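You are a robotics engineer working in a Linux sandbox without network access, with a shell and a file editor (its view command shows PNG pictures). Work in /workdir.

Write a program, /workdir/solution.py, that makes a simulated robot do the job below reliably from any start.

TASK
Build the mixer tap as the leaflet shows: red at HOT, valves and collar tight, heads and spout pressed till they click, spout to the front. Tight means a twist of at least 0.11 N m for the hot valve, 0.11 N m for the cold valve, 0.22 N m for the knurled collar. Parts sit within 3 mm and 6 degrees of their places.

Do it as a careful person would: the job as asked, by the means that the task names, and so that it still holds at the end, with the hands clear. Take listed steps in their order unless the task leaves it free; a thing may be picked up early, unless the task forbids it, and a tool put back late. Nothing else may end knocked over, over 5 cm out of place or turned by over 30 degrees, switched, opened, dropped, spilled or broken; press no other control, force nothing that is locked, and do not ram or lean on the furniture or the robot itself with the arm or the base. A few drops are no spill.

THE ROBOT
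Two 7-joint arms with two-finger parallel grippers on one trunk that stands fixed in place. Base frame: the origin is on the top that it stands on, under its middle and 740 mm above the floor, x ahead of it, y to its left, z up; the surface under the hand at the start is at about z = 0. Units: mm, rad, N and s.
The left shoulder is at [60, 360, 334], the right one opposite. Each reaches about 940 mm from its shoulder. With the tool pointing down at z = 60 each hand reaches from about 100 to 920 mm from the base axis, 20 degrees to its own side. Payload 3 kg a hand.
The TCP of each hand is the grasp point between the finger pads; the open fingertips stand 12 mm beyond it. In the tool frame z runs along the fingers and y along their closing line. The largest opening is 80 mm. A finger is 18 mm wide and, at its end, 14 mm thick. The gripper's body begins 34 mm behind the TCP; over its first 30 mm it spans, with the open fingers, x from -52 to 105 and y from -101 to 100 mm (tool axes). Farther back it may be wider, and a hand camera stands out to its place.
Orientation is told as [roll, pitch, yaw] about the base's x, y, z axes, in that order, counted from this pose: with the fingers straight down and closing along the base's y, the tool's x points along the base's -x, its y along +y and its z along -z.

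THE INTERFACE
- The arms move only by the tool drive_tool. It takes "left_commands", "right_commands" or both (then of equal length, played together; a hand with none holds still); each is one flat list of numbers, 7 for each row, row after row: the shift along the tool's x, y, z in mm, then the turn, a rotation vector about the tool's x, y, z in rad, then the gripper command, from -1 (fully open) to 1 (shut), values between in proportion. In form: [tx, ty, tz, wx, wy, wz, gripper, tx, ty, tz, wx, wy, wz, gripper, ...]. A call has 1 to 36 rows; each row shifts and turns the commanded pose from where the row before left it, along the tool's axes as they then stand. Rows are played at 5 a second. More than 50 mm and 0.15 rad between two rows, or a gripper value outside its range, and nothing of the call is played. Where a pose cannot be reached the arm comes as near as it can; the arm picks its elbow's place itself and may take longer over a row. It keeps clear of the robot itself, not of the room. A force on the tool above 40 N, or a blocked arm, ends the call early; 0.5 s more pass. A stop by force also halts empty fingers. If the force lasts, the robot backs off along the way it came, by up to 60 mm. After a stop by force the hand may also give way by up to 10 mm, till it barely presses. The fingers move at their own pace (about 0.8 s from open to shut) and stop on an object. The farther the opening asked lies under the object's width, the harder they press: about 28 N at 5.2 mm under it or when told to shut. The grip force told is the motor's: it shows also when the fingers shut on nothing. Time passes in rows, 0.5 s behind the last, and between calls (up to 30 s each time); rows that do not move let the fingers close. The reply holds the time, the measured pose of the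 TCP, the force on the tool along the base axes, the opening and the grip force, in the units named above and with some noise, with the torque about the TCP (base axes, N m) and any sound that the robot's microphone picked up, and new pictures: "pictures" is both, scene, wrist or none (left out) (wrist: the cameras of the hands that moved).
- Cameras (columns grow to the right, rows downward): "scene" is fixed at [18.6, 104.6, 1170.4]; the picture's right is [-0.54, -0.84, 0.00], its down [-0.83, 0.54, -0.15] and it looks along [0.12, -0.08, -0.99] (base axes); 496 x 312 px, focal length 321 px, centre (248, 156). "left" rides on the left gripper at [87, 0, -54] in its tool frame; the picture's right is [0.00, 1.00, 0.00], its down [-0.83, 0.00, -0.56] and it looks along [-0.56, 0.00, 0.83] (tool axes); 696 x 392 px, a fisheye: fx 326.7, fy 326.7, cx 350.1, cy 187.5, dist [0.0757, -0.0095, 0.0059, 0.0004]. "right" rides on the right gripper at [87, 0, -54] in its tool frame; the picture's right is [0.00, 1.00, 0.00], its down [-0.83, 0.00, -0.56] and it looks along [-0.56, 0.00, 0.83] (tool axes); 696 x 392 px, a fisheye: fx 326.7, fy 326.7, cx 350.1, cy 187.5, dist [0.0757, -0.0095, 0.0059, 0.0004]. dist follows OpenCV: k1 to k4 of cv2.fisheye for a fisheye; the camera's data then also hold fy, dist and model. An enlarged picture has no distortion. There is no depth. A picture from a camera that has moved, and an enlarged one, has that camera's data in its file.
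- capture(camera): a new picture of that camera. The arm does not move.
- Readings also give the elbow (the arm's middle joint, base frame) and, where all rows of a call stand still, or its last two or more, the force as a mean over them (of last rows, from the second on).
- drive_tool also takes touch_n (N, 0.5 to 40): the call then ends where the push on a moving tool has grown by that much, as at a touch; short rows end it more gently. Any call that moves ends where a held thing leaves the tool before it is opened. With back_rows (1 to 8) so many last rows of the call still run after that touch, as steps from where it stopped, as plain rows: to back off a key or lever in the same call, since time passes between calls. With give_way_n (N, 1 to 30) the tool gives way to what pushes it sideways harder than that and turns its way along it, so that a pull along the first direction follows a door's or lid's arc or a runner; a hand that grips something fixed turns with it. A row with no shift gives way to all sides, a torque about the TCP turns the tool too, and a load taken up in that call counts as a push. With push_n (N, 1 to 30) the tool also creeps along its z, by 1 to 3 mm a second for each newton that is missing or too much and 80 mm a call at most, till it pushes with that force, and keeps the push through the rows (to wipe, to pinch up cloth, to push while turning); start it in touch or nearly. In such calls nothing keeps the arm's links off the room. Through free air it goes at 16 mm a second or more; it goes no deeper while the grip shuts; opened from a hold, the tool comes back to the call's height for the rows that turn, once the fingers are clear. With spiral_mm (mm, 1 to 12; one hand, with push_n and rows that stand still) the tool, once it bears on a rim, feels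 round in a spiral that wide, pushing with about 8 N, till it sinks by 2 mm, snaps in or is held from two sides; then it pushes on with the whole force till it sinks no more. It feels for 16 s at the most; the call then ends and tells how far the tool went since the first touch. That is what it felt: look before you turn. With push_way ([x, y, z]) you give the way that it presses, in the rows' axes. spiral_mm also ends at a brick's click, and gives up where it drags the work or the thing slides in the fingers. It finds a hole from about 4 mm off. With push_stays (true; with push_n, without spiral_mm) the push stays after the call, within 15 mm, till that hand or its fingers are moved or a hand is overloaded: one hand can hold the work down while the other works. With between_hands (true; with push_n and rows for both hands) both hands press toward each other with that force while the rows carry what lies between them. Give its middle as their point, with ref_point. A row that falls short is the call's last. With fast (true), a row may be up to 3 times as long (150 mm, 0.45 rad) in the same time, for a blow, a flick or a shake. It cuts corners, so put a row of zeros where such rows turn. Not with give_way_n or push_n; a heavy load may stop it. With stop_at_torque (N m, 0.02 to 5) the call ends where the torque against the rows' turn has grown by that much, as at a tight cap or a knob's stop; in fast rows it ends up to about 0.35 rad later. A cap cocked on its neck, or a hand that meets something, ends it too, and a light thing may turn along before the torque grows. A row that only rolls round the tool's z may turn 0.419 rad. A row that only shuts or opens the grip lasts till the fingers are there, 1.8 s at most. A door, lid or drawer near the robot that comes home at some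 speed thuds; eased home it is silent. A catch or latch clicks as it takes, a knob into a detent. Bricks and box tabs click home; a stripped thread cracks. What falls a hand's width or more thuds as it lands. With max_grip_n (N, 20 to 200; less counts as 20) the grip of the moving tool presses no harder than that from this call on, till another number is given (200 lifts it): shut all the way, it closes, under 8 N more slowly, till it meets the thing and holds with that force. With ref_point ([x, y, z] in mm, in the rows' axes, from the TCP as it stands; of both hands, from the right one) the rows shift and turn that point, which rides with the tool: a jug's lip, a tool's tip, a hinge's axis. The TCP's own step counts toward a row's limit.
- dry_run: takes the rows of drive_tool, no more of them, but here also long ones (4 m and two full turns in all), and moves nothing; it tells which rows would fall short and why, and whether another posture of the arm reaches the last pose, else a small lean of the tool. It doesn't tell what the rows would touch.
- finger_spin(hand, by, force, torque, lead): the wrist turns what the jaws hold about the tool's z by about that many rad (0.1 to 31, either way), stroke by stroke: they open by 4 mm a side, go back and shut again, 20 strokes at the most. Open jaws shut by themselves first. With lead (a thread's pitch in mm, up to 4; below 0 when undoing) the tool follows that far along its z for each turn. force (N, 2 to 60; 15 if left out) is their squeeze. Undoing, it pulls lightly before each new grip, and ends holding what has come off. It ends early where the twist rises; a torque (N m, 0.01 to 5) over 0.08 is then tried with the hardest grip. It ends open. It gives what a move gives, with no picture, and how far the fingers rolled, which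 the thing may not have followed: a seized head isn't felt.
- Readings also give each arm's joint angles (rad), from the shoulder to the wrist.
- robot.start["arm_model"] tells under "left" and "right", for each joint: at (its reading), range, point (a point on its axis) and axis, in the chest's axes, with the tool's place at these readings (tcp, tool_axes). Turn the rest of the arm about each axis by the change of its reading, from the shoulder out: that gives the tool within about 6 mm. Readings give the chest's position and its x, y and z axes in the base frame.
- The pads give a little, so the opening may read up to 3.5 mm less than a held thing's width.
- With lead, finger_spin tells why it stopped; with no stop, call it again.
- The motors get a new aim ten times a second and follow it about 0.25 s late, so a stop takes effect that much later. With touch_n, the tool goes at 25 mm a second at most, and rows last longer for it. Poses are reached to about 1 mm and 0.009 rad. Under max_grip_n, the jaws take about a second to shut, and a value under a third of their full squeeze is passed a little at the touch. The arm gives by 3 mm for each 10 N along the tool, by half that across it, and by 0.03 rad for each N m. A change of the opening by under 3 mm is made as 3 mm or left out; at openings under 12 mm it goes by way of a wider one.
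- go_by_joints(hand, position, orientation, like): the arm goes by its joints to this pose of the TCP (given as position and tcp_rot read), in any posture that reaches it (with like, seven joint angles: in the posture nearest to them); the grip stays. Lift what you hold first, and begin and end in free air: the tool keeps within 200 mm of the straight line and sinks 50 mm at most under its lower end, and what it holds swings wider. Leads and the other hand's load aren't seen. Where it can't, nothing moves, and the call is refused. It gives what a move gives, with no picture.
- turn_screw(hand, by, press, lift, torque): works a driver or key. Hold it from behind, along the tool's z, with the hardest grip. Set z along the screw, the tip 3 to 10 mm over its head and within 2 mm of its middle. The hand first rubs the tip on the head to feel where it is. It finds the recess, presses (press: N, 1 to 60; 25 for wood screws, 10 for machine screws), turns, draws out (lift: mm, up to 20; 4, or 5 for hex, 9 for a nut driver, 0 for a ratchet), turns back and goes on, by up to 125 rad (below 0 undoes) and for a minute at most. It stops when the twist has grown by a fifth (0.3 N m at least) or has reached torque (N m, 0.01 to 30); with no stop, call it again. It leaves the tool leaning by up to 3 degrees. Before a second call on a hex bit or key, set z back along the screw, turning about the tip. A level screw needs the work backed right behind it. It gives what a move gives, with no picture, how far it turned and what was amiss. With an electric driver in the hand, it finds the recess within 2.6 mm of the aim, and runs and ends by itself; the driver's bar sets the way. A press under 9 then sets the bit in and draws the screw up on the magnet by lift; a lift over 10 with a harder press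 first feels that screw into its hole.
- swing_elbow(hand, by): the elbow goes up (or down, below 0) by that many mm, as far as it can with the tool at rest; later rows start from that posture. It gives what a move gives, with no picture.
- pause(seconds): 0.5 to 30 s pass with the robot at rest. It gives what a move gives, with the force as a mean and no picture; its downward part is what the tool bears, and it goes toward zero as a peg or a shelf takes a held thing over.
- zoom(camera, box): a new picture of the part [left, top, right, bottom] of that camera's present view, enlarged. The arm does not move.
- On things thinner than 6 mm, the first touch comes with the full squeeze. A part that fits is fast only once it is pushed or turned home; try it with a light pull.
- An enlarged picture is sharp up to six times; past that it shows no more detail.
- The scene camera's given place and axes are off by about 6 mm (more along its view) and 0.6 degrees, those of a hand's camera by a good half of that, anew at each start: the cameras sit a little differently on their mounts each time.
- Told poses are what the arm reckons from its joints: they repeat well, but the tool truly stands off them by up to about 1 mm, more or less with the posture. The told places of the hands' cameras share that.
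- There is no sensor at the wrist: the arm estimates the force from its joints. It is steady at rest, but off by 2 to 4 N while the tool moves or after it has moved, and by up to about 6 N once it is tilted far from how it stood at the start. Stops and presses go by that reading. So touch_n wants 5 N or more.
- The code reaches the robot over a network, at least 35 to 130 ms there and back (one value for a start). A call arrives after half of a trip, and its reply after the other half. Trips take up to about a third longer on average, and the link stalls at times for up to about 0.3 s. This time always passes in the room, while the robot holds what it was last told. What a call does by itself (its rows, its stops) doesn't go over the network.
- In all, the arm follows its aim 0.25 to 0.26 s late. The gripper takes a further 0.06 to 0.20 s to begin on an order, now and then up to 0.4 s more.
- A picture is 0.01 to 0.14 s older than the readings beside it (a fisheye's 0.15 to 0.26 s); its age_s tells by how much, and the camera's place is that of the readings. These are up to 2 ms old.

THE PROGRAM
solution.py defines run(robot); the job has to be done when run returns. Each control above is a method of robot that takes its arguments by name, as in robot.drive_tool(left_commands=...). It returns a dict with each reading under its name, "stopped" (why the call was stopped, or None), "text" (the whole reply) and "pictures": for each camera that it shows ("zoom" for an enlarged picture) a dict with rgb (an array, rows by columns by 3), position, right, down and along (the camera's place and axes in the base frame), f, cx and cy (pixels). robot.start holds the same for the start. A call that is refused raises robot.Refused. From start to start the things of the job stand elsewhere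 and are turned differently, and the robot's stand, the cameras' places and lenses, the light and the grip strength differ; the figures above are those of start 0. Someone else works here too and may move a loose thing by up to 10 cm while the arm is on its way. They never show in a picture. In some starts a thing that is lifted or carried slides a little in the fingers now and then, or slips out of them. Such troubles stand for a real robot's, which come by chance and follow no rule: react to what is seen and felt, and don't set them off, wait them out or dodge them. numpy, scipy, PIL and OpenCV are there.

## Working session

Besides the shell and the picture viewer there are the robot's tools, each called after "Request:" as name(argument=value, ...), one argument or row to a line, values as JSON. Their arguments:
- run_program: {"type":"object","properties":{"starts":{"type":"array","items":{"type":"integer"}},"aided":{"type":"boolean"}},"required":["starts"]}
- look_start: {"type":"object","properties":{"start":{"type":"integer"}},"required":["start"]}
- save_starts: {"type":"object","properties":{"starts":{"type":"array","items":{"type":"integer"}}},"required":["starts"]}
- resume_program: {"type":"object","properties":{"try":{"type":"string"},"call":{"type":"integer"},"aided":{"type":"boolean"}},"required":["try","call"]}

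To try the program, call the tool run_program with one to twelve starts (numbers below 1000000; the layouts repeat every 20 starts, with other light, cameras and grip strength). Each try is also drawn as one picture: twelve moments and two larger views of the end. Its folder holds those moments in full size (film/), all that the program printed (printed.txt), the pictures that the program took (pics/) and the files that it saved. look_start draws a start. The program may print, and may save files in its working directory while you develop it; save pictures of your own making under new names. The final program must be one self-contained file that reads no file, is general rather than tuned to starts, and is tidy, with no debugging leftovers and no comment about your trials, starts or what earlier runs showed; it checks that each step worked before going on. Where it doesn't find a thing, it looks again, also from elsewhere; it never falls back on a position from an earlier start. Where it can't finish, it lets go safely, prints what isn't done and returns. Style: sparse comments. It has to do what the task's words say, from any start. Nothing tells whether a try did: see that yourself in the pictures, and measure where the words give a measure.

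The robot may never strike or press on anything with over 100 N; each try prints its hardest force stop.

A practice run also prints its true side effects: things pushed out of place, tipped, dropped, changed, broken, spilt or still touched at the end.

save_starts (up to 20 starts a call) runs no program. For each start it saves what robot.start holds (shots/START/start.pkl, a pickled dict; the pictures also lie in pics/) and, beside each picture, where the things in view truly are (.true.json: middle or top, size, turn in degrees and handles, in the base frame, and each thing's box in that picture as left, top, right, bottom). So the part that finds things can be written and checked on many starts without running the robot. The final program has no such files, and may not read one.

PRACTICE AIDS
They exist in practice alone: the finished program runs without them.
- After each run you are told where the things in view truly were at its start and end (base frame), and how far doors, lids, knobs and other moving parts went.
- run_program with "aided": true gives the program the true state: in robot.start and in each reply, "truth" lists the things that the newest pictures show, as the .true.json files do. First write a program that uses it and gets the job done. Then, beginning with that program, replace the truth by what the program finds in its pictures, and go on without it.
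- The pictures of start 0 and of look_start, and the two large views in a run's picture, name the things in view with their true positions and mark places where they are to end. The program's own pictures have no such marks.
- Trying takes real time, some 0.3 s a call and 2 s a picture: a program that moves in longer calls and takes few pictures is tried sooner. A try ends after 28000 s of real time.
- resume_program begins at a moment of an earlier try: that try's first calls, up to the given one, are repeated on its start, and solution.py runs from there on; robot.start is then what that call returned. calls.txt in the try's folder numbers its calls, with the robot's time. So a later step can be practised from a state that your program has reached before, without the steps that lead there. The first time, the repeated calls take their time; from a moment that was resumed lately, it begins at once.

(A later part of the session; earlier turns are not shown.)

```bash
cd /workdir; cat src/g_survey.py src/h_bench.py
```

```text
# ---------------------------------------------------------------- the bench from above

CELL = 2.
GRID = np.stack(np.meshgrid(np.arange(-70, 770, CELL), np.arange(-900, 900, CELL), [0.], indexing='ij'), -1)[:, :, 0]
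DECK_TOP, PLATE_TOP, RACK_TOP, BLOCK_TOP = 58., 81., 18., 35.


def without_hand(view):
    rays = view.ray(np.stack(np.meshgrid(*map(np.arange, view.size)), -1)) @ view.axes @ MOUNT_AXES.T
    for *centre, radius in hand_balls(80):
        view.rgb[rays @ unit(centre - MOUNT) > np.cos((radius + 4) / np.linalg.norm(centre - MOUNT))] = np.nan
    return view


def from_above(view, image, z):
    """An image as a map of the level z, NaN where the picture ends."""
    uv = view.project(GRID + z * UP).astype(np.float32)
    return cv2.remap(image, uv[..., 0], uv[..., 1], cv2.INTER_LINEAR, borderValue=(np.nan,) * 3)


def greyness(view):
    """About 0 on the bench's wood, 1 on grey things and -1 on orange ones."""
    tint = view.tint('blue')
    return np.clip((tint - np.nanpercentile(tint, 25)) / 0.35, -1, 1)


def agreed(views, layer, z, rank=0):
    """The map of what the views agree on: the lowest value, or the next lowest, at each spot."""
    maps = np.sort([from_above(view, layer(view), z) for view in views], 0)
    return np.nan_to_num(maps[rank])


def best_place(layers, angles, allowed=True):
    """Where and how turned a pattern of boxes (weight, u, v, half u, half v) fits its maps best."""
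    reach = max(np.hypot(abs(b[1]) + b[3], abs(b[2]) + b[4]) for _, boxes in layers for b in boxes) // CELL + 1
    offsets = CELL * np.stack(np.mgrid[-reach:reach + 1, -reach:reach + 1], -1)
    best = -np.inf, None, None
    for angle in angles:
        local = offsets @ turn(2, angle)[:2, :2]
        score = 0
        for image, boxes in layers:
            cover = [np.clip((box[3:] - abs(local - box[1:3])) / CELL + 0.5, 0, 1).prod(-1) for box in boxes]
            score = score + cv2.filter2D(image, -1, np.float32(sum(box[0] * c / c.sum() for box, c in zip(boxes, cover))))
        score = np.where(allowed, score, -np.inf)
        cell = np.unravel_index(score.argmax(), score.shape)
        if score[cell] > best[0]:
            best = float(score[cell]), GRID[cell], angle
    return best


def find_tap(views):
    """The deck's middle and its turn; its own y axis runs from COLD to HOT."""
    def label(colour):
        return agreed(views, lambda v: blur(np.clip(3 * v.tint(colour) - 0.8, 0, 1), 1.), DECK_TOP, 1)

    rim = [(0.25, u, v, du, dv) for s in (1, -1) for u, v, du, dv in ((58 * s, 0, 7, 160), (0, 150 * s, 10, 65))]
    around = [(-0.25, u, v, du, dv) for s in (1, -1) for u, v, du, dv in ((72 * s, 0, 7, 160), (0, 170 * s, 10, 65))]
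    layers = [(label('red'), [(1, -49, 90, 10, 25)]), (label('blue'), [(1, -49, -90, 10, 25)]),
              (agreed(views, greyness, DECK_TOP, 1), rim + around)]
    _, _, angle = best_place(layers, ROUND)
    return best_place(layers, angle + np.radians(np.arange(-4, 4.1)))


def find_leaflet(views, tap):
    """The middle and the turn of the leaflet's lower edge."""
    boxes = [(1, 12, 0, 12, 205), (-0.8, -12, 0, 12, 205), (-0.1, 12, 235, 12, 20), (-0.1, 12, -235, 12, 20)]
    behind = abs(GRID[..., 0] - tap[0] - 240) < 150
    return best_place([(agreed(views, greyness, 0), boxes)], np.radians(np.arange(-40, 41, 1.5)), behind)


def find_holder(views, half, top, allowed):
    """An orange wooden holder with a steel bracket at either end."""
    u, v = half
    wood = [(1, 0, 0, u, v)] + [(-0.25, *box) for s in (1, -1) for box in ((s * (u + 8), 0, 6, v), (0, s * (v + 8), u, 6))]
    brackets = [(weight, x, s * (v + 10), dx, 8) for s in (1, -1) for weight, x, dx in ((0.3, 0, 10), (-0.15, 20, 7), (-0.15, -20, 7))]
    layers = [(agreed(views, lambda view: np.maximum(-greyness(view), 0), top, 1), wood),
              (np.maximum(-agreed(views, lambda view: -greyness(view), 3, 1), 0), brackets)]
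    return best_place(layers, ROUND[:24], allowed)


def find_outlet(views, stem):
    """The way that the spout's grey bend points from its stem."""
    angles = np.radians(np.arange(360))
    bends = stem + Spout.bend(np.linspace(1, 2.2, 12)) @ turn(2, -angles)
    seen = np.array([np.where(v.shows(v.project(bends)), sample(blur(greyness(v), 2), v.project(bends))[..., 0], np.nan) for v in views])
    score = np.nan_to_num(seen).mean((0, 2))
    weights = np.maximum(score - 0.5 * score.max() - 0.5 * np.median(score), 0) * (abs(wrap(angles - angles[score.argmax()])) < 0.3)
    return float(np.angle(weights @ np.exp(1j * angles)))


def peaks(image, least, count):
    cells = np.argwhere((image > least) & (image >= cv2.dilate(image, np.ones((17, 17)))))
    return [tuple(cell) for cell in sorted(cells, key=lambda cell: -image[tuple(cell)])[:count]]


def likely_spots(view):
    """Spots worth a closer look, as (colour, point): patches of red or blue, and light rings around a dark middle."""
    wood = blur(np.float32(from_above(view, greyness(view), 25) < 0.45), 14) > 0.33
    allowed = wood & (abs(GRID[..., 1] - view.position[1]) < 260) & (GRID[..., 0] < 620)
    spots = []
    for colour in ('red', 'blue'):
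        patch = blur(np.nan_to_num(from_above(view, np.clip(3 * view.tint(colour) - 0.9, 0, 1), 25)), 5)
        spots += [(colour, GRID[cell] + 25 * UP) for cell in peaks(patch * allowed, 0.05, 5)]
    light = from_above(view, view.tint('white'), 30)
    score = 0
    for radius, sigma in ((10.5, 1.2), (14, 2.)):
        ring = np.sort([cv2.warpAffine(light, np.column_stack([np.eye(2), radius / CELL * heading(a)[:2]]), light.shape[::-1])
                        for a in ROUND[::4]], 0)[3]
        score = np.maximum(score, np.nan_to_num(ring - blur(light, sigma)))
    return spots + [(None, GRID[cell] + 30 * UP) for cell in peaks(score * allowed, 0.25, 10)]


def contrast(image):
    image = np.nan_to_num(image - np.nanmedian(image, (0, 1)))
    return blur(np.minimum(np.linalg.norm(blur(image, 1.2) - blur(image, 12), axis=2), 0.3), 7)


def new_spots(view, earlier):
    """Spots that stand out from their surroundings, and from an earlier view of them if there is one."""
    now = from_above(view, view.shades(), 15)
    score = contrast(now)
    if earlier is not view:
        score = np.minimum(score, contrast(now - from_above(earlier, earlier.shades(), 15)))
    allowed = np.isfinite(now[..., 0]) & (abs(GRID[..., 1] - view.position[1]) < 260)
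    return [GRID[cell] + 15 * UP for cell in peaks(score * allowed, 0.06, 30)]


def new_metal(view, earlier):
    """How much each pixel shows chrome, and brass, that an earlier view from the same place did not."""
    pixels = np.stack(np.meshgrid(*map(np.arange, view.size)), -1)
    change = view.shades() - sample(earlier.shades(), earlier.project(view.on_level(pixels, 0)))
    change = np.linalg.norm(change - np.nanmedian(change, (0, 1)), axis=2, keepdims=True)
    metal = np.dstack([2 * greyness(view) - 0.2, -2 * greyness(view) - 0.4])
    return np.nan_to_num(np.clip(np.minimum(change / 0.25, metal), 0, 1), nan=0.3)


def find_fallen(spout, views, earlier):
    """The rough pose of a spout that lies on the bench or leans on something: a score, its foot and its axes."""
    metal = [new_metal(*pair) for pair in zip(views, earlier)]
    level = np.nan_to_num(np.mean([from_above(view, image[..., 0], 20) for view, image in zip(views, metal)], 0))
    middle = spout.line().mean(0)
    line = np.vstack([np.outer(np.arange(4, 24, 2), UP), spout.line()]) - middle
    brass = np.arange(len(line)) < 10

    def misses(x, images):
        points = x[:3] + line @ rotation(-x[3:])
        seen = [map_coordinates(image, [*view.project(points).T[::-1], brass], float, 1, cval=0.3) for view, image in zip(views, images)]
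        return np.r_[1 - np.ravel(seen), (points[:, 2].min() - 11) / 20]

    def refined(spot, axes):
        x = np.r_[at_height(spot, 11 - (line @ axes[2]).min()), Rotation.from_matrix(axes).as_rotvec()]
        for sigma in (6, 4, 2.5):
            x = least_squares(misses, x, x_scale=SPOUT_PLAY, max_nfev=20, args=([blur(image, sigma) for image in metal],)).x
        return 1 - abs(misses(x, metal)).mean(), x[:3] - rotation(x[3:]) @ middle, rotation(x[3:])

    fits = []
    for side in turn(0, [np.pi / 2, -np.pi / 2]):
        _, spot, angle = best_place([(level, [(1, u, v, 8, 8) for u, v, _ in line[10::3] @ side.T])], ROUND)
        fits += [refined(spot, turn(2, angle) @ side @ turn(2, lean)) for lean in (0, 0.8, -0.8)]
    return best_fit(fits)


# ---------------------------------------------------------------- knowing the bench

OUTLOOKS = [[(x, side * y, z) for side in (1, -1) for y in ys] for x, ys, z in (
    (290, (110, 330, 540), 520), (210, (10, 190, 520), 480), (380, (30, 230, 450), 480))]
FAR_OUTLOOKS = [(500, y, 520) for y in (-500, -300, 0, 300, 500)]
HOT, MIDDLE, COLD = 90, 0, -90
SEATS = {HOT: Seat(101, 14.25), MIDDLE: Seat(111, 16), COLD: Seat(101, 14.25)}
Sighting = namedtuple('Sighting', 'score kind foot axes')


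class Bench:
    """Where the tap, its holders and the loose parts are."""

    def __init__(self, room, parts):
        self.room, self.loose = room, list(parts)
        self.spout = next(part for part in parts if isinstance(part, Spout))
        self.centre = self.axes = self.block = self.bare = None
        self.first_views = {}

    def seat(self, along):
        return self.centre + self.axes[:, 1] * along

    def note(self, part, foot, axes):
        part.foot, part.axes = foot, axes
        part.ground = 0. if part is self.spout else self.ground_under(part.middle)
        self.room.solids[part.name] = part.solids()

    def ground_under(self, point):
        tops = [box.half[2] for box in self.room.solids.get('deck', [])[:2] if box.distance(at_height(point, 0)) < 0]
        return max([top for top in tops if top < point[2]], default=0.)

    def look_down(self, eye):
        arm = self.room.arms['left' if eye[1] > 0 else 'right']
        stance = self.room.stance([arm], grips_at(np.add(eye, [40., 0, -90]), 0, 0.6, 80), 0 * UP)
        if stance is None:
            return arm, None
        self.room.take_up(stance)
        arm.set_opening(80)
        view = without_hand(arm.picture())
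        self.first_views.setdefault(tuple(eye), view)
        return arm, view

    @staticmethod
    def matched(parts, sightings, least):
        """The best sighting of each part that has one."""
        found = {}
        for sighting in sorted(sightings, key=lambda s: -s.score):
            takers = [part for part in parts if part.kind == sighting.kind and part not in found]
            if takers and sighting.score > least and all(flat_distance(sighting.foot, s.foot) > 18 for s in found.values()):
                found[takers[0]] = sighting
        return found

    def inspect(self, arm, view, parts, sightings):
        """Adds to the sightings what enlarged pictures of the view's likely spots show."""
        known = [part.middle for part in self.loose if part not in parts and part.foot is not None]
        for colour, point in likely_spots(view):
            sure = self.matched(parts, sightings, 0.72)
            kinds = {part.kind: part for part in parts if part.colour == colour and part not in sure}
            if kinds and all(flat_distance(point, spot) > 18 for spot in known + [s.foot for s in sure.values()]):
                close = arm.close_up(point, 50)
                score, foot, axes, kind = best_fit((*part.identify(close, close.project(point)), kind) for kind, part in kinds.items())
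                if score > 0.5:
                    sightings.append(Sighting(score - flat_distance(foot, view.position) / 2000, kind, foot, axes))

    def search(self, parts, rounds):
        """Looks for parts from one round of outlooks after another; yields the views so far and what is still missing."""
        views, sightings = [], []
        for outlooks in rounds:
            for eye in outlooks:
                arm, view = self.look_down(eye)
                if view is not None:
                    views.append(view)
                    self.inspect(arm, view, parts, sightings)
            found = self.matched(parts, sightings, 0)
            for part, sighting in found.items():
                self.note(part, sighting.foot, sighting.axes)
            yield views, [part for part in parts if part not in found]

    def find_spout(self, views):
        """The spout leans toward its outlet in the block."""
        outlet = find_outlet(views, self.block + 3 * UP)
        self.note(self.spout, self.block + 3 * UP - 1.5 * heading(outlet), turn(2, outlet) @ turn(1, 0.04))

    def find_spout_again(self, eyes):
        views = [required(self.look_down(eye)[1], 'no view of the bench') for eye in eyes]
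        score, foot, axes = find_fallen(self.spout, views, [self.first_views[eye] for eye in eyes])
        note('fallen', score, foot, axes[2])
        if score < 0.62 or axes[2, 2] > 0.9:
            return self.find_spout(views)
        self.note(self.spout, foot, axes)
        over = at_height(foot + axes @ self.spout.line().mean(0), 330)
        views = [self.look_down(over + [-30, y, 0])[1] for y in (-130, 0, 130)]
        if any(views):
            share, foot, axes = self.spout.fit_views(list(filter(None, views)), SPOUT_PLAY)
            note('closer', share, foot, axes[2])
        flat = abs(axes[2, 1]) > 0.993 and foot[2] < 25
        return self.note(self.spout, *(self.spout.settled(foot, axes) if flat else (foot, axes)))

    def recognise(self, part, view, point):
        """How well an enlarged picture of a point shows the part, in any pose: a score, its foot and its axes."""
        pixel = view.project(point)
        ground = next(z for z in (PLATE_TOP, DECK_TOP, 0.) if self.ground_under(view.on_level(pixel, z + 12)) == z)
        trials = {other.kind: copy(other) for other in self.loose if other is not self.spout}
        for trial in trials.values():
            trial.ground = ground
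        own = trials.pop(part.kind)
        score, own.foot, own.axes = own.locate(view, view.on_level(pixel, ground + 15))
        if score < 0.5 or self.room.thing_gap(np.array([[*own.middle, 7.]])) < 0:
            return 0., own.foot, own.axes
        rivals = [trial.locate(view, view.on_level(pixel, ground + 15)) for trial in trials.values()]
        note('seen', point, score, own.foot, own.axes[:, 2], [round(float(r[0]), 2) for r in rivals])
        return score * all(rival[0] < score or rival[2][2, 2] < 0.8 for rival in rivals), own.foot, own.axes

    def find_again(self, part):
        """Looks for a part that fell or was moved, first near to where it was last known."""
        last = self.centre if part.foot is None else part.foot
        eyes = sorted(sum(OUTLOOKS, FAR_OUTLOOKS), key=lambda eye: flat_distance(eye, last) + 300 * (eye not in OUTLOOKS[0]))
        if part is self.spout:
            return self.find_spout_again([eye for eye in eyes if eye in OUTLOOKS[0]][:3])
        best = 0., None, None
        for count, eye in enumerate(eyes):
            arm, view = self.look_down(eye)
            spots = [] if view is None else new_spots(view, self.first_views[eye]) + [
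                point for colour, point in likely_spots(view) if colour == part.colour and count > 1]
            spots = [spot for spot in spots if not self.room.hidden_share(view.position[None], spot[None], ['deck']).any()]
            for spot in sorted(spots, key=lambda spot: flat_distance(spot, last))[:10]:
                if best[0] < 0.72:
                    best = best_fit([best, self.recognise(part, arm.close_up(spot, 50), spot)])
            if best[0] > max(0.72 - 0.1 * count, 0.55):
                return self.note(part, *best[1:])
        raise Lost(f'the {part.name} was not found')

    def find_fittings(self, views):
        score, centre, angle = find_tap(views)
        if score < 0.55:
            return False
        clear = GRID[..., 0] < centre[0] + 220
        rack = find_holder(views, (25, 57.5), RACK_TOP, clear)
        block = find_holder(views, (30, 30), BLOCK_TOP, clear & (np.linalg.norm(GRID - rack[1], axis=-1) > 90))
        leaflet = find_leaflet(views, centre)
        if min(rack[0], block[0], leaflet[0]) < 0.35:
            return False
        self.set_fittings((centre, angle), rack[1:], block[1:], leaflet[1:])
        self.bare = blur(abs(agreed(views, greyness, 0, 1)), 15) < 0.2
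        self.find_spout(views)
        return True

    def set_fittings(self, tap, rack, block, leaflet):
        def box(place, half_x, half_y, top):
            return Solid(place[0], [half_x, half_y, top], turn(2, place[1]))

        self.centre, self.axes, self.block = tap[0], turn(2, tap[1]), block[0]
        self.room.set_walls(self.centre)
        self.room.solids.pop('unseen', None)
        slope = turn(2, leaflet[1]) @ turn(1, -1.07)
        self.room.solids.update(
            deck=[box(tap, 66, 161, DECK_TOP), box(tap, 30, 120, PLATE_TOP), box(tap, 11, 179, 3)],
            seats=[Solid(self.seat(along), [radius, top], barrel=True) for along, radius, top in
                   ((HOT, 15, 102), (MIDDLE, 17, 112), (COLD, 15, 102))],
            rack=[box(rack, 26, 59, RACK_TOP), box(rack, 11, 77, 3)],
            block=[box(block, 31, 31, BLOCK_TOP), box(block, 11, 49, 3)],
            leaflet=[Solid(leaflet[0] + slope @ [152, 0, -30], [158, 222, 36], slope)])

    def measure_seat(self, along):
        """A seat's axis, from close above it."""
        seat, spot, tools = SEATS[along], self.seat(along), turn(2, ROUND[::2]) @ TOOL_DOWN @ turn(1, 0.45)
        for away in (150, 175, 200):
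            grips = grips_at(spot + (seat.top + away) * UP - tools @ MOUNT, ROUND[::2], 0.45, 80)
            stance = required(self.room.stance(self.room.arms.values(), grips, 0 * UP), 'no hand gets over the tap')
            self.room.take_up(stance)
            view = stance.arm.close_up(spot + seat.top * UP, 30)
            score, found, _ = seat.trace(view, lambda x: (x, np.eye(3)), spot, [4, 4, 3], 8, (LIGHT,))
            note('seat', score, found, found - spot)
            if score > 0.55:
                return at_height(found, 0)
            self.room.failed.append(stance)
        raise Setback('a seat of the tap was not found')

    def measure_seats(self):
        hot, middle, cold = map(self.measure_seat, SEATS)
        if abs(flat_distance(hot, cold) - (HOT - COLD)) > 4 or flat_distance(middle, (hot + cold) / 2) > 3:
            raise Setback("the tap's seats were not made out")
        self.centre, self.axes = (hot + middle + cold) / 3, turn(2, np.arctan2(cold[0] - hot[0], hot[1] - cold[1]))

    def survey(self):
        for views, missing in self.search([part for part in self.loose if part is not self.spout], OUTLOOKS):
            if (self.centre is not None or self.find_fittings(views)) and not missing:
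                break
        if self.centre is None:
            raise Setback('the tap and its holders were not found')
```

```bash
cd /workdir; cat src/i_handling.py src/j_job.py
```

```text
# ---------------------------------------------------------------- fetching

Plan = namedtuple('Plan', 'merit pick')


class Handler:
    """Takes parts from the bench and brings them over their places."""

    def __init__(self, room, bench):
        self.room, self.bench, self.arms = room, bench, list(room.arms.values())

    def pick_stance(self, arms, part, grips):
        rim = part.middle + 8 * UP + 12 * heading(ROUND[::6])
        return self.room.stance(arms, grips, part.approach(grips.R), [part.name], watched=rim)

    def place_stance(self, arm, load):
        part = load.part
        axes = (self.bench.axes @ turn(2, [np.pi])) if isinstance(part, Spout) else turn(2, ROUND[::2])
        grips = load.grips(self.bench.seat(part.seat) + part.rest * UP, axes, part.width + 14)
        return self.room.stance([arm], grips, (part.entry + 48 - part.rest) * UP, [part.name, 'seats'])

    def plan(self, part):
        """The best way to take a part so that it can be fitted, or turned up, without a new grip; or None."""
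        best = None
        for grips in part.grips():
            for arm in self.arms:
                hopeless = best is not None and -grips.penalty[0] < best.merit
                pick = None if hopeless else self.pick_stance([arm], part, grips)
                place = pick and (pick._replace(merit=0.) if part.toppled else self.place_stance(arm, Load(part, pick.p, pick.R)))
                if place and (best is None or pick.merit + place.merit > best.merit):
                    best = Plan(pick.merit + place.merit, pick)
        return best

    def look_closely(self, arm, part):
        view, expected = arm.view_of(part, part.foot, part.axes), copy(part)
        for _ in range(3):
            score, foot, axes = part.match(view, part.middle) if part.toppled else part.refit(view)
            note('look', part.name, score, foot, foot - part.foot, axes[:, 0], axes[:, 2])
            if score < (0.45 if part.toppled else part.least_score):
                raise Missing(f'the {part.name} is not where it was')
            shift = flat_distance(foot, part.foot)
            self.bench.note(part, foot, axes)
            if shift < 3.5:
                break
        if flat_distance(part.middle, expected.middle) > 8 or np.linalg.norm(part.axes - expected.axes) > 0.6:
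            raise Setback(f'the {part.name} has moved')

    def descend(self, stance, p, R):
        """Goes down to a pose near the stance's own, feeling for anything in the way."""
        arm, hover = stance.arm, p + stance.hover - stance.p
        self.room.failed.append(stance)
        arm.reach(hover, R)
        if not arm.in_reach([(hover + p) / 2, p], R):
            raise Setback(f'the {arm.side} arm falls short')
        arm.way_out = hover
        for point in np.linspace(hover, p, 2 if self.room.link_gap(arm) > 70 else 7)[1:]:
            if arm.line(point, R, step=5, touch_n=10)['stopped'] or np.linalg.norm(arm.p - point) > 4:
                raise Setback(f'the {arm.side} hand met something')
            if self.room.link_gap(arm) < 10:
                raise Setback(f'the {arm.side} arm swings too near to something')
        self.room.failed.pop()
        arm.settle(p, R)

    def take(self, part, stance):
        arm, hold = stance.arm, Load(part, stance.p, stance.R)
        arm.set_opening(stance.opening)
        self.room.take_up(stance)
        self.look_closely(arm, part)
        p, R = hold.tool_pose(part.foot, part.axes)
        if self.room.thing_gap(placed(arm.tool(), p, R), [part.name]) < 0:
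            raise Setback(f'no room at the {part.name}')
        self.descend(stance, p, R)
        arm.set_opening(0)
        if arm.opening < 5:
            raise Missing(f'the fingers missed the {part.name}')
        arm.load = Load(part, arm.p, arm.R)
        arm.load.centre()
        arm.load.width, arm.load.origin = arm.opening, stance
        del self.room.solids[part.name]
        try:
            self.lift(arm)
        except Setback:
            if arm.load:
                self.let_go(arm)
            raise
        arm.withdraw()
        if not part.toppled:
            self.check_hold(arm)
        return arm

    def lift(self, arm):
        """Lifts the held part clear. The spout catches on its block's rim, so it is eased out."""
        part = arm.load.part
        top = arm.p[2] + part.lift
        if not (isinstance(part, Spout) and part.stands):
            return arm.reach(at_height(arm.p, top), arm.R, step=4, touch_n=20)
        for nudge in ((-2, 0), (-2, 0), (0, 2), (2, -4), (2, 2)):
            arm.line(arm.p + part.axes[:, :2] @ nudge, arm.R)
            if not arm.line(at_height(arm.p, top), arm.R, step=2, touch_n=18, give_way_n=2)['stopped']:
                return None
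            arm.line(arm.p - UP, arm.R)
        raise Setback('the spout sticks in its block')

    def check_hold(self, arm):
        load = arm.load
        score, foot, axes = load.look(arm)
        note('hold', score, foot - load.foot, Rotation.from_matrix(axes @ load.axes.T).as_rotvec() * 57.3, truly(arm))
        if score > 0.5 and (isinstance(load.part, Spout) or np.linalg.norm(foot - load.foot) > 2):
            load.foot, load.axes = foot, axes
            note('updated', truly(arm))

    def let_go(self, arm):
        load, arm.load = arm.load, None
        self.bench.note(load.part, arm.p + arm.R @ load.foot, arm.R @ load.axes)
        arm.set_opening(min(arm.opening + 16, 80))
        if isinstance(load.part, Spout) and load.part.stands:
            arm.way_out = arm.p + load.part.approach(arm.R) / 2
        arm.withdraw()

    def free_spots(self, part, count):
        """Bare spots of the bench in easy reach, picked at random, each with a penalty for being far or cramped."""
        spots = self.room.random.choice(GRID[self.bench.bare & (abs(GRID[..., 0] - 410) < 160) & (abs(GRID[..., 1]) < 640)], count)
        room = self.room.thing_gap(np.column_stack([spots + 110 * UP, np.full(count, 110.)])[:, None], [part.name])
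        penalty = np.maximum(30 - room, 0) / 30 + np.linalg.norm(spots - part.foot, axis=1) / 900
        return spots[room > 10], penalty[room > 10]

    def spare_place(self, arm, load):
        """A stance in which to put a part down where it can be taken well; or None. A toppled one gets a quarter turn."""
        part = load.part
        hand = part.axes @ load.axes.T
        turns = np.copysign([1.57, 1.35], -hand[2, 0]) if part.toppled else [0.]
        poses = [part.rest_axes(part.axes)] if isinstance(part, Spout) else hand @ turn(1, turns) @ load.axes
        for least, pose in product(np.linspace(-1.5, -5, 8), poses):
            spots, penalty = self.free_spots(part, 120)
            axes = turn(2, self.room.random.choice(ROUND, len(spots))) @ pose
            grips = load.grips(part.foot_at(spots, axes), axes, 80)._replace(penalty=penalty)
            stance = self.room.stance([arm], grips, HOVER * UP, [part.name])
            if stance and stance.merit > least:
                moved = copy(part)
                moved.foot, moved.axes, moved.ground = *part.settled(stance.p + stance.R @ load.foot, stance.R @ load.axes), 0.
                plan = self.room.thing_gap(placed(part.balls(), moved.foot, moved.axes), [part.name]) > 15 and self.plan(moved)
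                if plan and plan.merit > max(least, -2.4):
                    return stance
        return None

    def lower(self, stance, p, R, depth, slack):
        """Feels the held part down to a pose over the last `depth` mm, searching if it stays more than `slack` short."""
        arm = stance.arm
        self.descend(stance._replace(p=stance.p + depth * UP), p + depth * UP, R)
        arm.line(p - 2 * UP, R, step=2, touch_n=6)
        if arm.p[2] - p[2] > slack:
            arm.push_down(10, spiral_mm=4)

    def put_down(self, stance):
        part = stance.arm.load.part
        self.room.take_up(stance)
        self.lower(stance, stance.p - 2 * UP, stance.R, 14, np.inf)
        self.let_go(stance.arm)
        self.bench.note(part, *part.settled(part.foot, part.axes))

    def put_back(self, arm):
        part, stance = arm.load.part, arm.load.origin
        self.room.travel(arm, stance.posture)
        self.lower(stance, *arm.load.tool_pose(part.foot, part.axes), part.lift, 10)
        self.let_go(arm)

    def move_out(self, part, pick):
        """Puts the part down at a free spot, if this hold allows it."""
        note('move_out', part.name, pick.merit)
        if not self.spare_place(pick.arm, Load(part, pick.p, pick.R)):
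            self.room.failed.append(pick)
            return
        arm = self.take(part, pick)
        self.put_down(required(self.spare_place(arm, arm.load), f'no free spot for the {part.name}'))

    def fetch(self, part):
        """Takes a part, after setting it on its foot or moving it out of a corner if need be."""
        for _ in range(5):
            plan = self.plan(part)
            note('=====', part.name, plan and plan.merit)
            merit = plan.merit if plan else -np.inf
            cornered = merit < -2.5 and not (isinstance(part, Spout) and part.stands)
            pick = cornered and self.pick_stance(self.arms, part, part.awkward_grips(self.room.random))
            if pick and pick.merit > merit + 1.5:
                self.move_out(part, pick)
            elif plan and part.toppled:
                self.move_out(part, plan.pick)
            elif plan:
                return self.take(part, plan.pick)
        raise Setback(f'no hand can get at the {part.name}')

    def bring(self, arm):
        """Carries the held part over its seat."""
        stance = required(self.place_stance(arm, arm.load), f'the {arm.load.part.name} cannot be brought to its seat')
        self.room.take_up(stance)
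        upright = stance.R @ arm.load.axes
        self.check_hold(arm)
        return stance, upright


# ---------------------------------------------------------------- building

TRIES = 9
FINGERTIP = 12.
PITCH = 2.
STROKE = np.pi / 3


class Builder:
    """The leaflet's steps, each checked and tried again after a setback."""

    def __init__(self, robot):
        readings = dict(robot.start)
        self.robot = robot
        self.room = Room({side: Arm(robot, side, readings) for side in OTHER})
        self.arms = list(self.room.arms.values())
        self.stages = [[Valve('hot valve', HOT, 'red'), Valve('cold valve', COLD, 'blue')],
                       [Shroud('hot shroud', HOT), Shroud('cold shroud', COLD)],
                       [Head('hot head', HOT, 'red'), Head('cold head', COLD, 'blue')],
                       [Bush('bush', MIDDLE)], [Collar('collar', MIDDLE)], [Spout('spout', MIDDLE)]]
        self.undone = sum(self.stages, [])
        self.bench = Bench(self.room, self.undone)
        self.hands = Handler(self.room, self.bench)

    def aim(self, arm, part):
        """The seat's axis, measured anew from where the hand stands if it shows a clear rim."""
        spot = self.bench.seat(part.seat)
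        if part.target is not None:
            score, found, _ = part.target.trace(arm.close_up(spot + part.entry * UP, 30), upright(), spot[:2], [1, 1], 2.5)
            note('aim', score, found, found - spot)
            if score > 0.6 and flat_distance(found, spot) < 2.5:
                return (spot + 2 * found) / 3
        return spot

    def insert(self, stance, axes):
        arm, part = stance.arm, stance.arm.load.part
        p, R = arm.load.tool_pose(self.aim(arm, part) + part.rest * UP, axes)
        depth = part.entry - part.rest
        slack = depth - 5 if part.clicks else 4
        arm.clicked = False
        self.hands.lower(stance, p, R, depth + 6, slack)
        note('short', arm.p - p)
        for _ in range(3):
            if part.clicks and not arm.clicked and arm.p[2] - p[2] < slack + 2:
                arm.push_down(30, give_way_n=3)
        if part.clicks and not arm.clicked and arm.p[2] - p[2] < 5:
            arm.line(arm.p - 16 * UP, arm.R, step=1, touch_n=34)
        if not (arm.clicked if part.clicks else arm.p[2] - p[2] < slack):
            raise Setback(f'the {part.name} did not go home')
        self.bench.loose.remove(part)
        self.hands.let_go(arm)

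    def face_front(self, spout):
        """Fingers that close on the bend, over the tap's middle line, swing the outlet to the front."""
        front = self.bench.axes @ turn(2, np.pi)
        spot = self.bench.seat(MIDDLE) + (spout.home + 3) * UP + front @ spout.bend(np.array(2.1))
        grips = grips_at(spot, np.arctan2(front[1, 0], front[0, 0]) + np.pi * np.arange(6), [0, 0, 0.3, 0.3, -0.3, -0.3], 80)
        stance = required(self.room.stance(self.arms, grips, HOVER * UP, [spout.name]), 'no room over the spout')
        arm = stance.arm
        self.room.take_up(stance)
        arm.set_opening(80)
        self.hands.descend(stance, stance.p, stance.R)
        arm.set_opening(0)
        arm.settle(stance.p, stance.R)
        centred = abs(arm.opening - spout.width) < 3 and abs((arm.p - spot) @ front[:, 1]) < 2
        note('front', arm.p - spot, arm.opening, arm.read('contact_force'))
        arm.set_opening(50)
        arm.withdraw()
        if not centred:
            raise Setback('the spout does not point to the front')
        self.bench.note(spout, spout.foot, front)

    def stand_over(self, part, sweep=0.):
        grips = grips_at(self.bench.seat(part.seat) + (part.home + part.grip_height + 2) * UP, ROUND, 0, part.width + 10)
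        stance = required(self.room.stance(self.arms, grips, HOVER * UP, [part.name, 'seats'], sweep), f'no room over the {part.name}')
        stance.arm.set_opening(stance.opening)
        self.room.take_up(stance)
        return stance

    def feel_height(self, stance, part):
        """The height of a fitted part's foot, from a light touch on its top."""
        arm, offset = stance.arm, part.height + FINGERTIP
        arm.set_opening(1)
        self.hands.descend(stance._replace(hover=stance.p), at_height(stance.p, arm.p[2]), stance.R)
        arm.way_out = stance.hover
        arm.line(at_height(stance.p, part.home + offset - 4), stance.R, step=2, touch_n=7)
        height = arm.p[2] - offset
        arm.withdraw()
        note('felt', part.name, height)
        return height

    def tighten(self, part):
        """Screws the part down stroke by stroke until the torque has stopped the hand three times running."""
        stance = self.stand_over(part, STROKE / 2 + 0.1)
        arm, proud = stance.arm, self.feel_height(stance, part) - part.home
        arm.set_opening(stance.opening)
        self.hands.descend(stance, stance.p + proud * UP, stance.R)
        lead, stops = PITCH * STROKE / (2 * np.pi), 0
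        for left in np.arange(proud, -3, -lead):
            arm.roll_to(stance.R @ turn(2, -STROKE / 2 - 0.1))
            arm.set_opening(0)
            stops = stops + 1 if arm.roll(STROKE, lead * (left > 0), stop_at_torque=part.twist)['stopped'] else 0
            while 0 < stops < 3 and arm.roll(0.3, stop_at_torque=part.twist)['stopped']:
                stops += 1
            arm.set_opening(stance.opening)
            if stops == 3:
                break
        note('strokes', left, stops)
        arm.roll_to(stance.R)
        arm.withdraw()
        if stops < 3:
            raise Setback(f'the {part.name} does not get tight')
        self.confirm_home(stance, part)

    def confirm_home(self, stance, part):
        height = self.feel_height(stance, part)
        self.bench.note(part, self.bench.seat(part.seat) + height * UP, np.eye(3))
        if abs(height - part.home) > 1.5:
            raise Setback(f'the {part.name} is not home')

    def fit(self, part):
        if part in self.bench.loose:
            holder = next((arm for arm in self.arms if arm.load), None)
            if holder is None and part.name not in self.room.solids:
                self.bench.find_again(part)
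            self.insert(*self.hands.bring(holder or self.hands.fetch(part)))
        if part.twist:
            self.tighten(part)
        if isinstance(part, Bush):
            self.confirm_home(self.stand_over(part), part)
        if isinstance(part, Spout):
            self.face_front(part)
        done(self, part)
        self.undone.remove(part)

    def back_off(self):
        for arm in self.arms:
            if arm.load is None and arm.asked_opening < 5:
                arm.set_opening(min(arm.opening + 14, 80))
            arm.withdraw()

    def persist(self, step, *part):
        for tries_left in range(TRIES - 1, -1, -1):
            try:
                self.back_off()
                if tries_left % 3 == 0:
                    self.empty_hands()
                return step(*part)
            except (Setback, self.robot.Refused) as setback:
                note('SETBACK', setback)
                if isinstance(setback, Missing) and part[0] in self.bench.loose:
                    self.room.solids.pop(part[0].name, None)
                if not tries_left:
                    raise

    def empty_hands(self):
        for arm in self.arms:
            if arm.load:
                self.hands.put_back(arm)

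    def build(self):
        for arm in self.arms:
            arm.calibrate()
        self.persist(self.bench.survey)
        self.persist(self.bench.measure_seats)
        for stage in self.stages:
            for part in sorted(stage, key=lambda part: not part.stands):
                self.persist(self.fit, part)

    def stand_clear(self):
        self.empty_hands()
        for arm in self.arms:
            self.room.park(arm)


def run(robot):
    builder = Builder(robot)
    try:
        builder.build()
    except (Setback, Lost, robot.Refused) as setback:
        print(f'Stopped: {setback}. Not fitted: {", ".join(part.name for part in builder.undone)}.')
    try:
        builder.persist(builder.stand_clear)
    except (Setback, robot.Refused) as setback:
        print(f'The hands are not parked: {setback}.')
```

```bash
cd /workdir/dev; cat t_rec.py; cat fake.py; cat ../tmp/exp2.py; cat wrap.py; (timeout 560 python t_rec.py 2 3 7 > ../tmp/rec_a.txt 2>&1 &) ; timeout 560 python t_rec.py 12 10 19 > ../tmp/rec_b.txt 2>&1; cat ../tmp/rec_a.txt ../tmp/rec_b.txt | cut -c1-200
```

```text
from fake import *
import time,builtins
import lib; lib.note=lambda *a:None
def state(run,call):
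    i=int(run.split('start')[1])%20; room,b,parts=world(i)
    st=pickle.load(open(f'/workdir/runs/{run}/state_{call}.pkl','rb'))
    return room,b,parts,st
def setup(i):
    room,b,parts=world(i); V=[without_hand(v) for v in survey_data(i)[0][:6]]
    b.bare=blur(abs(agreed(V,greyness,0,1)),15)<0.2
    return room,b,parts
class Dry(Handler):
    def take(s,part,pick): s.log.append('take'); return True
    def move_out(s,part,pick):
        load=Load(part,pick.p,pick.R); st=s.spare_place(pick.arm,load); s.log.append('%s%.1f>%s'%(pick.arm.side[0],pick.merit,st and '%.1f(%d,%d)'%(st.merit,*st.p[:2])))
        if st: s.bench.note(part,*part.settled(st.p+st.R@load.foot,st.R@load.axes))
        else: s.room.failed.append(pick)
if __name__=='__main__':
  for i in map(int,sys.argv[1:]):
    room,b,parts=setup(i); H=Dry(room,b); rng=np.random.default_rng(i)
    for part in parts:
        if part.name not in ('cold valve','shroud 2','cold tap head'):
            while 1:
                tilt=np.pi/2 if isinstance(part,(Valve,Spout)) or rng.random()<.6 else np.pi
                axes=turn(2,rng.uniform(0,7))@(turn(0,rng.choice([-1,1])*np.pi/2) if isinstance(part,Spout) else turn(1,tilt))
                spot=at_height(part.foot+(b.seat(part.seat)-part.foot)*rng.uniform(0,.7)+rng.normal(0,60,3),0); foot=part.foot_at(spot,axes)
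                B=placed(part.balls(),foot,axes)
                if room.thing_gap(B,[part.name])>-3 and solid_gap(B,PLINTHS+MAST)>-15: break
            b.note(part,foot,axes); H.log=[]; t=time.time()
            try: H.fetch(part)
            except Setback as e: H.log.append('FAIL')
            print(i,part.name,spot[:2].round(),'%.1f'%tilt,*H.log,'%ds'%(time.time()-t),flush=True)
        b.note(part,b.seat(part.seat)+part.home*UP,turn(2,np.pi))
from lib import *
class FakeRobot:
    Refused=RuntimeError
    def __init__(s,i): s.start=pickle.load(open(f'/workdir/shots/{i}/start.pkl','rb'))
def world(i):
    robot=FakeRobot(i); rd=dict(robot.start); arms={s:Arm(robot,s,rd) for s in OTHER}
    for s in OTHER: rd[s+'_joint angles']=PARKED[0]
    room=Room(arms); V,Z,T=survey_data(i)
    T0=json.load(open(f'/workdir/shots/{i}/pics/000_scene.true.json'))['things']
    lf=[x for x in T0 if x['name']=='leaflet'][0]; la=np.radians(lf['yaw']+90); le=at_height(lf['centre'],0)-96.5*heading(la)
    sp=[x for x in T if 'swan' in x['name']][0]['centre']; tap=np.array([sp[0]-42,sp[1]+250,0.])
    parts=[Valve('hot valve',HOT,'red'),Valve('cold valve',COLD,'blue'),Shroud('shroud 1',HOT),Shroud('shroud 2',COLD),Head('hot tap head',HOT,'red'),Head('cold tap head',COLD,'blue'),Bush('spout bush',0),Collar('knurled collar',0),Spout('spout',0)]
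    b=Bench(room,parts); b.set_fittings((tap,0.),(tap+[40,290,0],0.),(tap+[103,-250,0],0.),(le,la))
    sh=[x for x in T if x['name']=='valve shroud']
    for p in parts[:-1]:
        x=sh.pop() if isinstance(p,Shroud) else [x for x in T if x['name']==p.name][0]
        if x['tilt']>45:
            fits=[p.identify(v,v.project(np.array(x['centre']))) for v in Z if v.thing['name']==p.name]
            _,f,a=max(fits,key=lambda f:f[0]); b.note(p,at_height(x['centre'],11.3)-29*a[:,2],a)
        else: b.note(p,at_height(x['centre'],x['foot_top_z'][0]),np.eye(3))
    b.note(parts[-1],tap+[103,-250,3],turn(2,np.pi))
    return room,b,parts


_bring = Handler.bring; _dropped = set()
def _dropping_bring(self, arm):
    part = arm.load.part
    rng = np.random.default_rng(int(abs(arm.p).sum() * 100))
    if part.name in _dropped or rng.random() < {Valve: .7, Shroud: .4, Head: .4}.get(type(part), 0): return _bring(self, arm)
    _dropped.add(part.name)
    stance = required(self.place_stance(arm, arm.load), 'x')
    path = [arm.q] + (self.room.way(arm, stance.posture, 40) or self.room.way(arm, stance.posture, 25) or [arm.q])
    qs = np.vstack([np.linspace(a, b, int(abs(a - b).max() / .3) + 2)[1:] for a, b in zip(path, path[1:])])
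    for q in qs[:int(len(qs) * rng.uniform(.15, .6)) + 1]: arm.jump(q)
    if not isinstance(part, (Spout, Valve)):
        st = self.room.stance([arm], grips_at(at_height(arm.p, max(arm.p[2], 120)), ROUND[::2], rng.choice([-0.7, 0.9, 1.3]), 80), 0 * UP)
        if st: self.room.take_up(st)
    part.foot = arm.p + arm.R @ arm.load.foot; arm.load = None; arm.set_opening(80); arm.rest(2)
    raise Missing(f'TEST DROP {part.name} at {part.foot.round()}')
Handler.bring = _dropping_bring


import pickle as _pk, sys as _sys, time as _time, os as _os
np.set_printoptions(precision=2, suppress=True, linewidth=170)
_log = open('log.txt', 'w'); _views = []
def note(*a):
    print('   #', *[round(float(x), 2) if isinstance(x, (float, np.floating)) else x for x in a], file=_log, flush=True)
_print = print
def print(*a, **k):
    _print(*a, **k)
    if 'file' not in k: _print('   >>', *a, file=_log, flush=True)
class _Spy:
    def __init__(s, robot): s.robot = robot; s.start = robot.start; s.Refused = robot.Refused; s.n = 0; s.truth = None
    def __getattr__(s, name):
        def call(**kw):
            side = kw.get('hand') or kw.get('camera') or ('left' if 'left_commands' in kw else 'right' if 'right_commands' in kw else None)
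            f = _sys._getframe(1); who = []
            while f and f.f_code.co_name != 'run':
                if f.f_code.co_name not in ('call', 'drive', 'enlarged', '_saving_fit', 'persist', 'fit', 'build'): who.append(f.f_code.co_name)
                f = f.f_back
            args = {k: (len(v) // 7 if k.endswith('commands') else np.round(v, 2).tolist()) for k, v in kw.items() if k not in ('hand', 'camera', 'position', 'orientation', 'box', 'like', 'pictures')}
            head = f"{s.n + 1} {'<'.join(who[:3])} {name[:5]} {(side or ' ')[0]} {args if name in ('finger_spin',) or len(args) > 1 else ''}"
            try: r = getattr(s.robot, name)(**kw)
            except s.robot.Refused as e:
                _print(head, "REFUSED", e, np.round(kw.get('like', 0), 2), file=_log, flush=True); raise
            s.n += 1
            if r.get('truth') and r['pictures']: s.truth = r['truth']
            extra = [x[:400] for x in r['text'].split('\n') if not x.startswith(('left_', 'right_', 'chest', 'time_s', 'left joints', 'right joints', 'head pan', 'stops so far', 'taken')) and 'times; it has' not in x]
            if name == 'pause' and not extra: return r
            if side and side + '_position' in r:
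                g = lambda k: r[side + '_' + k]
                _print(head, r['time_s'], g('position'), g('tcp_rot'), 'F', g('contact_force'), 'Tz', g('torque')[2], 'w', g('grip_width'), 'q', np.round(g('joint angles'), 2), *extra, file=_log, flush=True)
            else: _print(head, *extra, file=_log, flush=True)
            return r
        return call
def _thing(robot, part, near):
    t = robot.truth; t = t['things'] if isinstance(t, dict) else t
    t = [x for x in t or [] if x['name'].split()[-1] == part.name.split()[-1]]
    return min(t, key=lambda x: np.linalg.norm(np.array(x['centre']) - near)) if t else None
def truly(arm):
    load = arm.load; c = arm.p + arm.R @ (load.foot + load.axes @ ([61, 0, 112] if isinstance(load.part, Spout) else load.part.height / 2 * UP)); x = _thing(arm.robot, load.part, c)
    return '' if x is None else f"TRUE off {((x['centre'] - c) @ arm.R).round(1)} tilt {x['tilt']} vs {np.degrees(np.arccos(min(1, (arm.R @ load.axes)[2, 2]))):.0f}"
def done(builder, part):
    arm = min(builder.arms, key=lambda a: a.p[2]); arm.view_of(part, part.foot, part.axes); x = _thing(arm.robot, part, part.middle)
    note('DONE', part.name, part.foot, x and (x['centre'], x['yaw'], x['tilt'], x['foot_top_z']))
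_fit = Builder.fit
def _saving_fit(self, part):
    b = self.bench
    if not any(a.load for a in self.arms):
        _pk.dump(dict(parts={p.name: (p.foot, p.axes) for p in sum(self.stages, [])}, mounts={a.side: (a.mount, a.mount_axes) for a in self.arms}, bench=(b.centre, b.axes, b.block), bare=b.bare[::20, ::20],
                  solids={k: [(s.centre, s.half, s.axes, s.radius, s.barrel) for s in v] for k, v in self.room.solids.items()}, loose=[p.name for p in b.loose], undone=[part.name] + [p.name for p in self.undone if p is not part]), open(f'state_{self.robot.n}.pkl', 'wb'))
    return _fit(self, part)
Builder.fit = _saving_fit
_run = run
def run(robot):
    spy = _Spy(robot); camera = Arm.camera; _os.makedirs('views', exist_ok=True)
    def saving(self, picture):
        v = camera(self, picture)
        if picture is not self.lens:
            _views.append(dict(v.__dict__, rgb=cv2.imencode('.jpg', picture['rgb'][..., ::-1], [1, 96, cv2.IMWRITE_JPEG_SAMPLING_FACTOR, cv2.IMWRITE_JPEG_SAMPLING_FACTOR_444])[1], call=spy.n, side=self.side, tool_p=self.p, tool_R=self.R, load=self.load and (self.load.part.name, self.load.foot.copy(), self.load.axes.copy()), opening=self.opening, truth=spy.truth,
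                               who=[_sys._getframe(i).f_code.co_name for i in (2, 3, 4)], qs={k: self.readings[k + '_joint angles'] for k in OTHER}))
        return v
    Arm.camera = saving
    try: _run(spy)
    finally:
        _pk.dump(_views, open('views.pkl', 'wb')); note('cpu', _time.process_time())
2 hot valve [360. 149.] 1.6 r-2.9>-0.9(527,-338) take 6s
2 shroud 1 [397. 165.] 3.1 l-0.1>None r-0.2>None r-0.2>None l-0.2>None l-0.3>None FAIL 32s
2 hot tap head [ 369. -161.] 1.6 r-2.4>None l-2.6>None r-2.5>-0.4(456,-390) r-0.1>-0.2(549,-383) r-0.4>-0.2(533,-348) FAIL 27s
2 spout bush [215. 206.] 3.1 r-1.7>-0.9(392,-424) r-0.9>-0.1(371,-439) take 6s
2 knurled collar [ 123. -157.] 1.6 l-0.2>None l-0.2>None l-0.5>None r-0.9>None r-1.1>None FAIL 49s
2 spout [ 279. -379.] 1.6 take 0s
3 hot valve [288. 390.] 1.6 FAIL 25s
3 shroud 1 [220. 418.] 1.6 l-1.5>-0.4(445,565) l-0.1>-0.2(477,551) l-0.4>-0.1(493,579) take 11s
3 hot tap head [267. -16.] 3.1 l-2.7>-0.5(384,-224) r-0.1>-0.2(346,-249) take 13s
3 spout bush [226. 419.] 3.1 l-0.3>-0.5(444,536) l-0.8>-0.2(445,595) take 2s
3 knurled collar [210. -81.] 3.1 l-0.1>-0.3(263,-240) l-0.3>-0.3(317,-282) take 6s
3 spout [263. -57.] 1.6 l-0.8>-0.2(268,-188) take 6s
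7 hot valve [395. 388.] 1.6 l-0.6>-0.3(398,550) take 7s
7 shroud 1 [116. 240.] 1.6 FAIL 27s
7 hot tap head [ 286. -155.] 3.1 r-2.3>-0.3(344,-350) r-0.7>-0.2(304,-331) take 15s
7 spout bush [103. -30.] 3.1 l-2.0>-0.8(390,554) l-0.5>-0.1(389,547) take 4s
7 knurled collar [172. -17.] 3.1 l-1.1>None r-1.2>None r-1.1>None l-1.5>None l-1.2>None FAIL 54s
7 spout [ 342. -100.] 1.6 l-0.6>-0.4(413,-287) take 7s
12 hot valve [217. 305.] 1.6 FAIL 25s
12 shroud 1 [385. 183.] 1.6 r-0.5>-0.7(413,-428) take 1s
12 hot tap head [ 286. -257.] 3.1 r-0.1>-0.4(470,-354) r-0.5>-0.1(432,-384) take 2s
12 spout bush [161. 116.] 1.6 r-0.9>None l-1.0>None r-1.3>None l-1.6>None r-1.9>None FAIL 59s
12 knurled collar [71. -2.] 1.6 FAIL 40s
12 spout [408. -98.] 1.6 l-0.6>-0.4(300,-281) take 9s
10 hot valve [262. 201.] 1.6 r-0.2>-0.4(447,284) take 8s
10 shroud 1 [150.   9.] 1.6 r-1.6>None l-1.6>None r-1.8>None l-2.0>None l-2.6>None FAIL 41s
10 hot tap head [ 292. -504.] 3.1 r-0.1>-0.2(291,-586) r-1.9>-0.2(356,-606) take 1s
10 spout bush [216. 201.] 1.6 r-0.8>-0.5(448,220) take 1s
10 knurled collar [ 151. -163.] 3.1 r-1.5>-0.6(493,221) l-0.1>-0.2(533,219) take 2s
10 spout [ 296. -286.] 1.6 FAIL 28s
19 hot valve [235. 241.] 1.6 r-1.7>-0.9(522,-402) take 5s
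19 shroud 1 [159. 117.] 3.1 r-0.5>-0.7(451,328) l-0.3>-0.2(485,329) take 1s
19 hot tap head [ 297. -222.] 3.1 FAIL 34s
19 spout bush [ 99. 128.] 1.6 r-0.5>None r-0.8>None l-1.4>None r-1.5>None l-1.7>None FAIL 51s
19 knurled collar [ 196. -245.] 1.6 l-1.3>None l-1.9>-0.9(565,375) l-0.1>-0.2(547,333) l-0.3>-0.1(491,376) take 19s
19 spout [ 355. -297.] 1.6 take 0s
```

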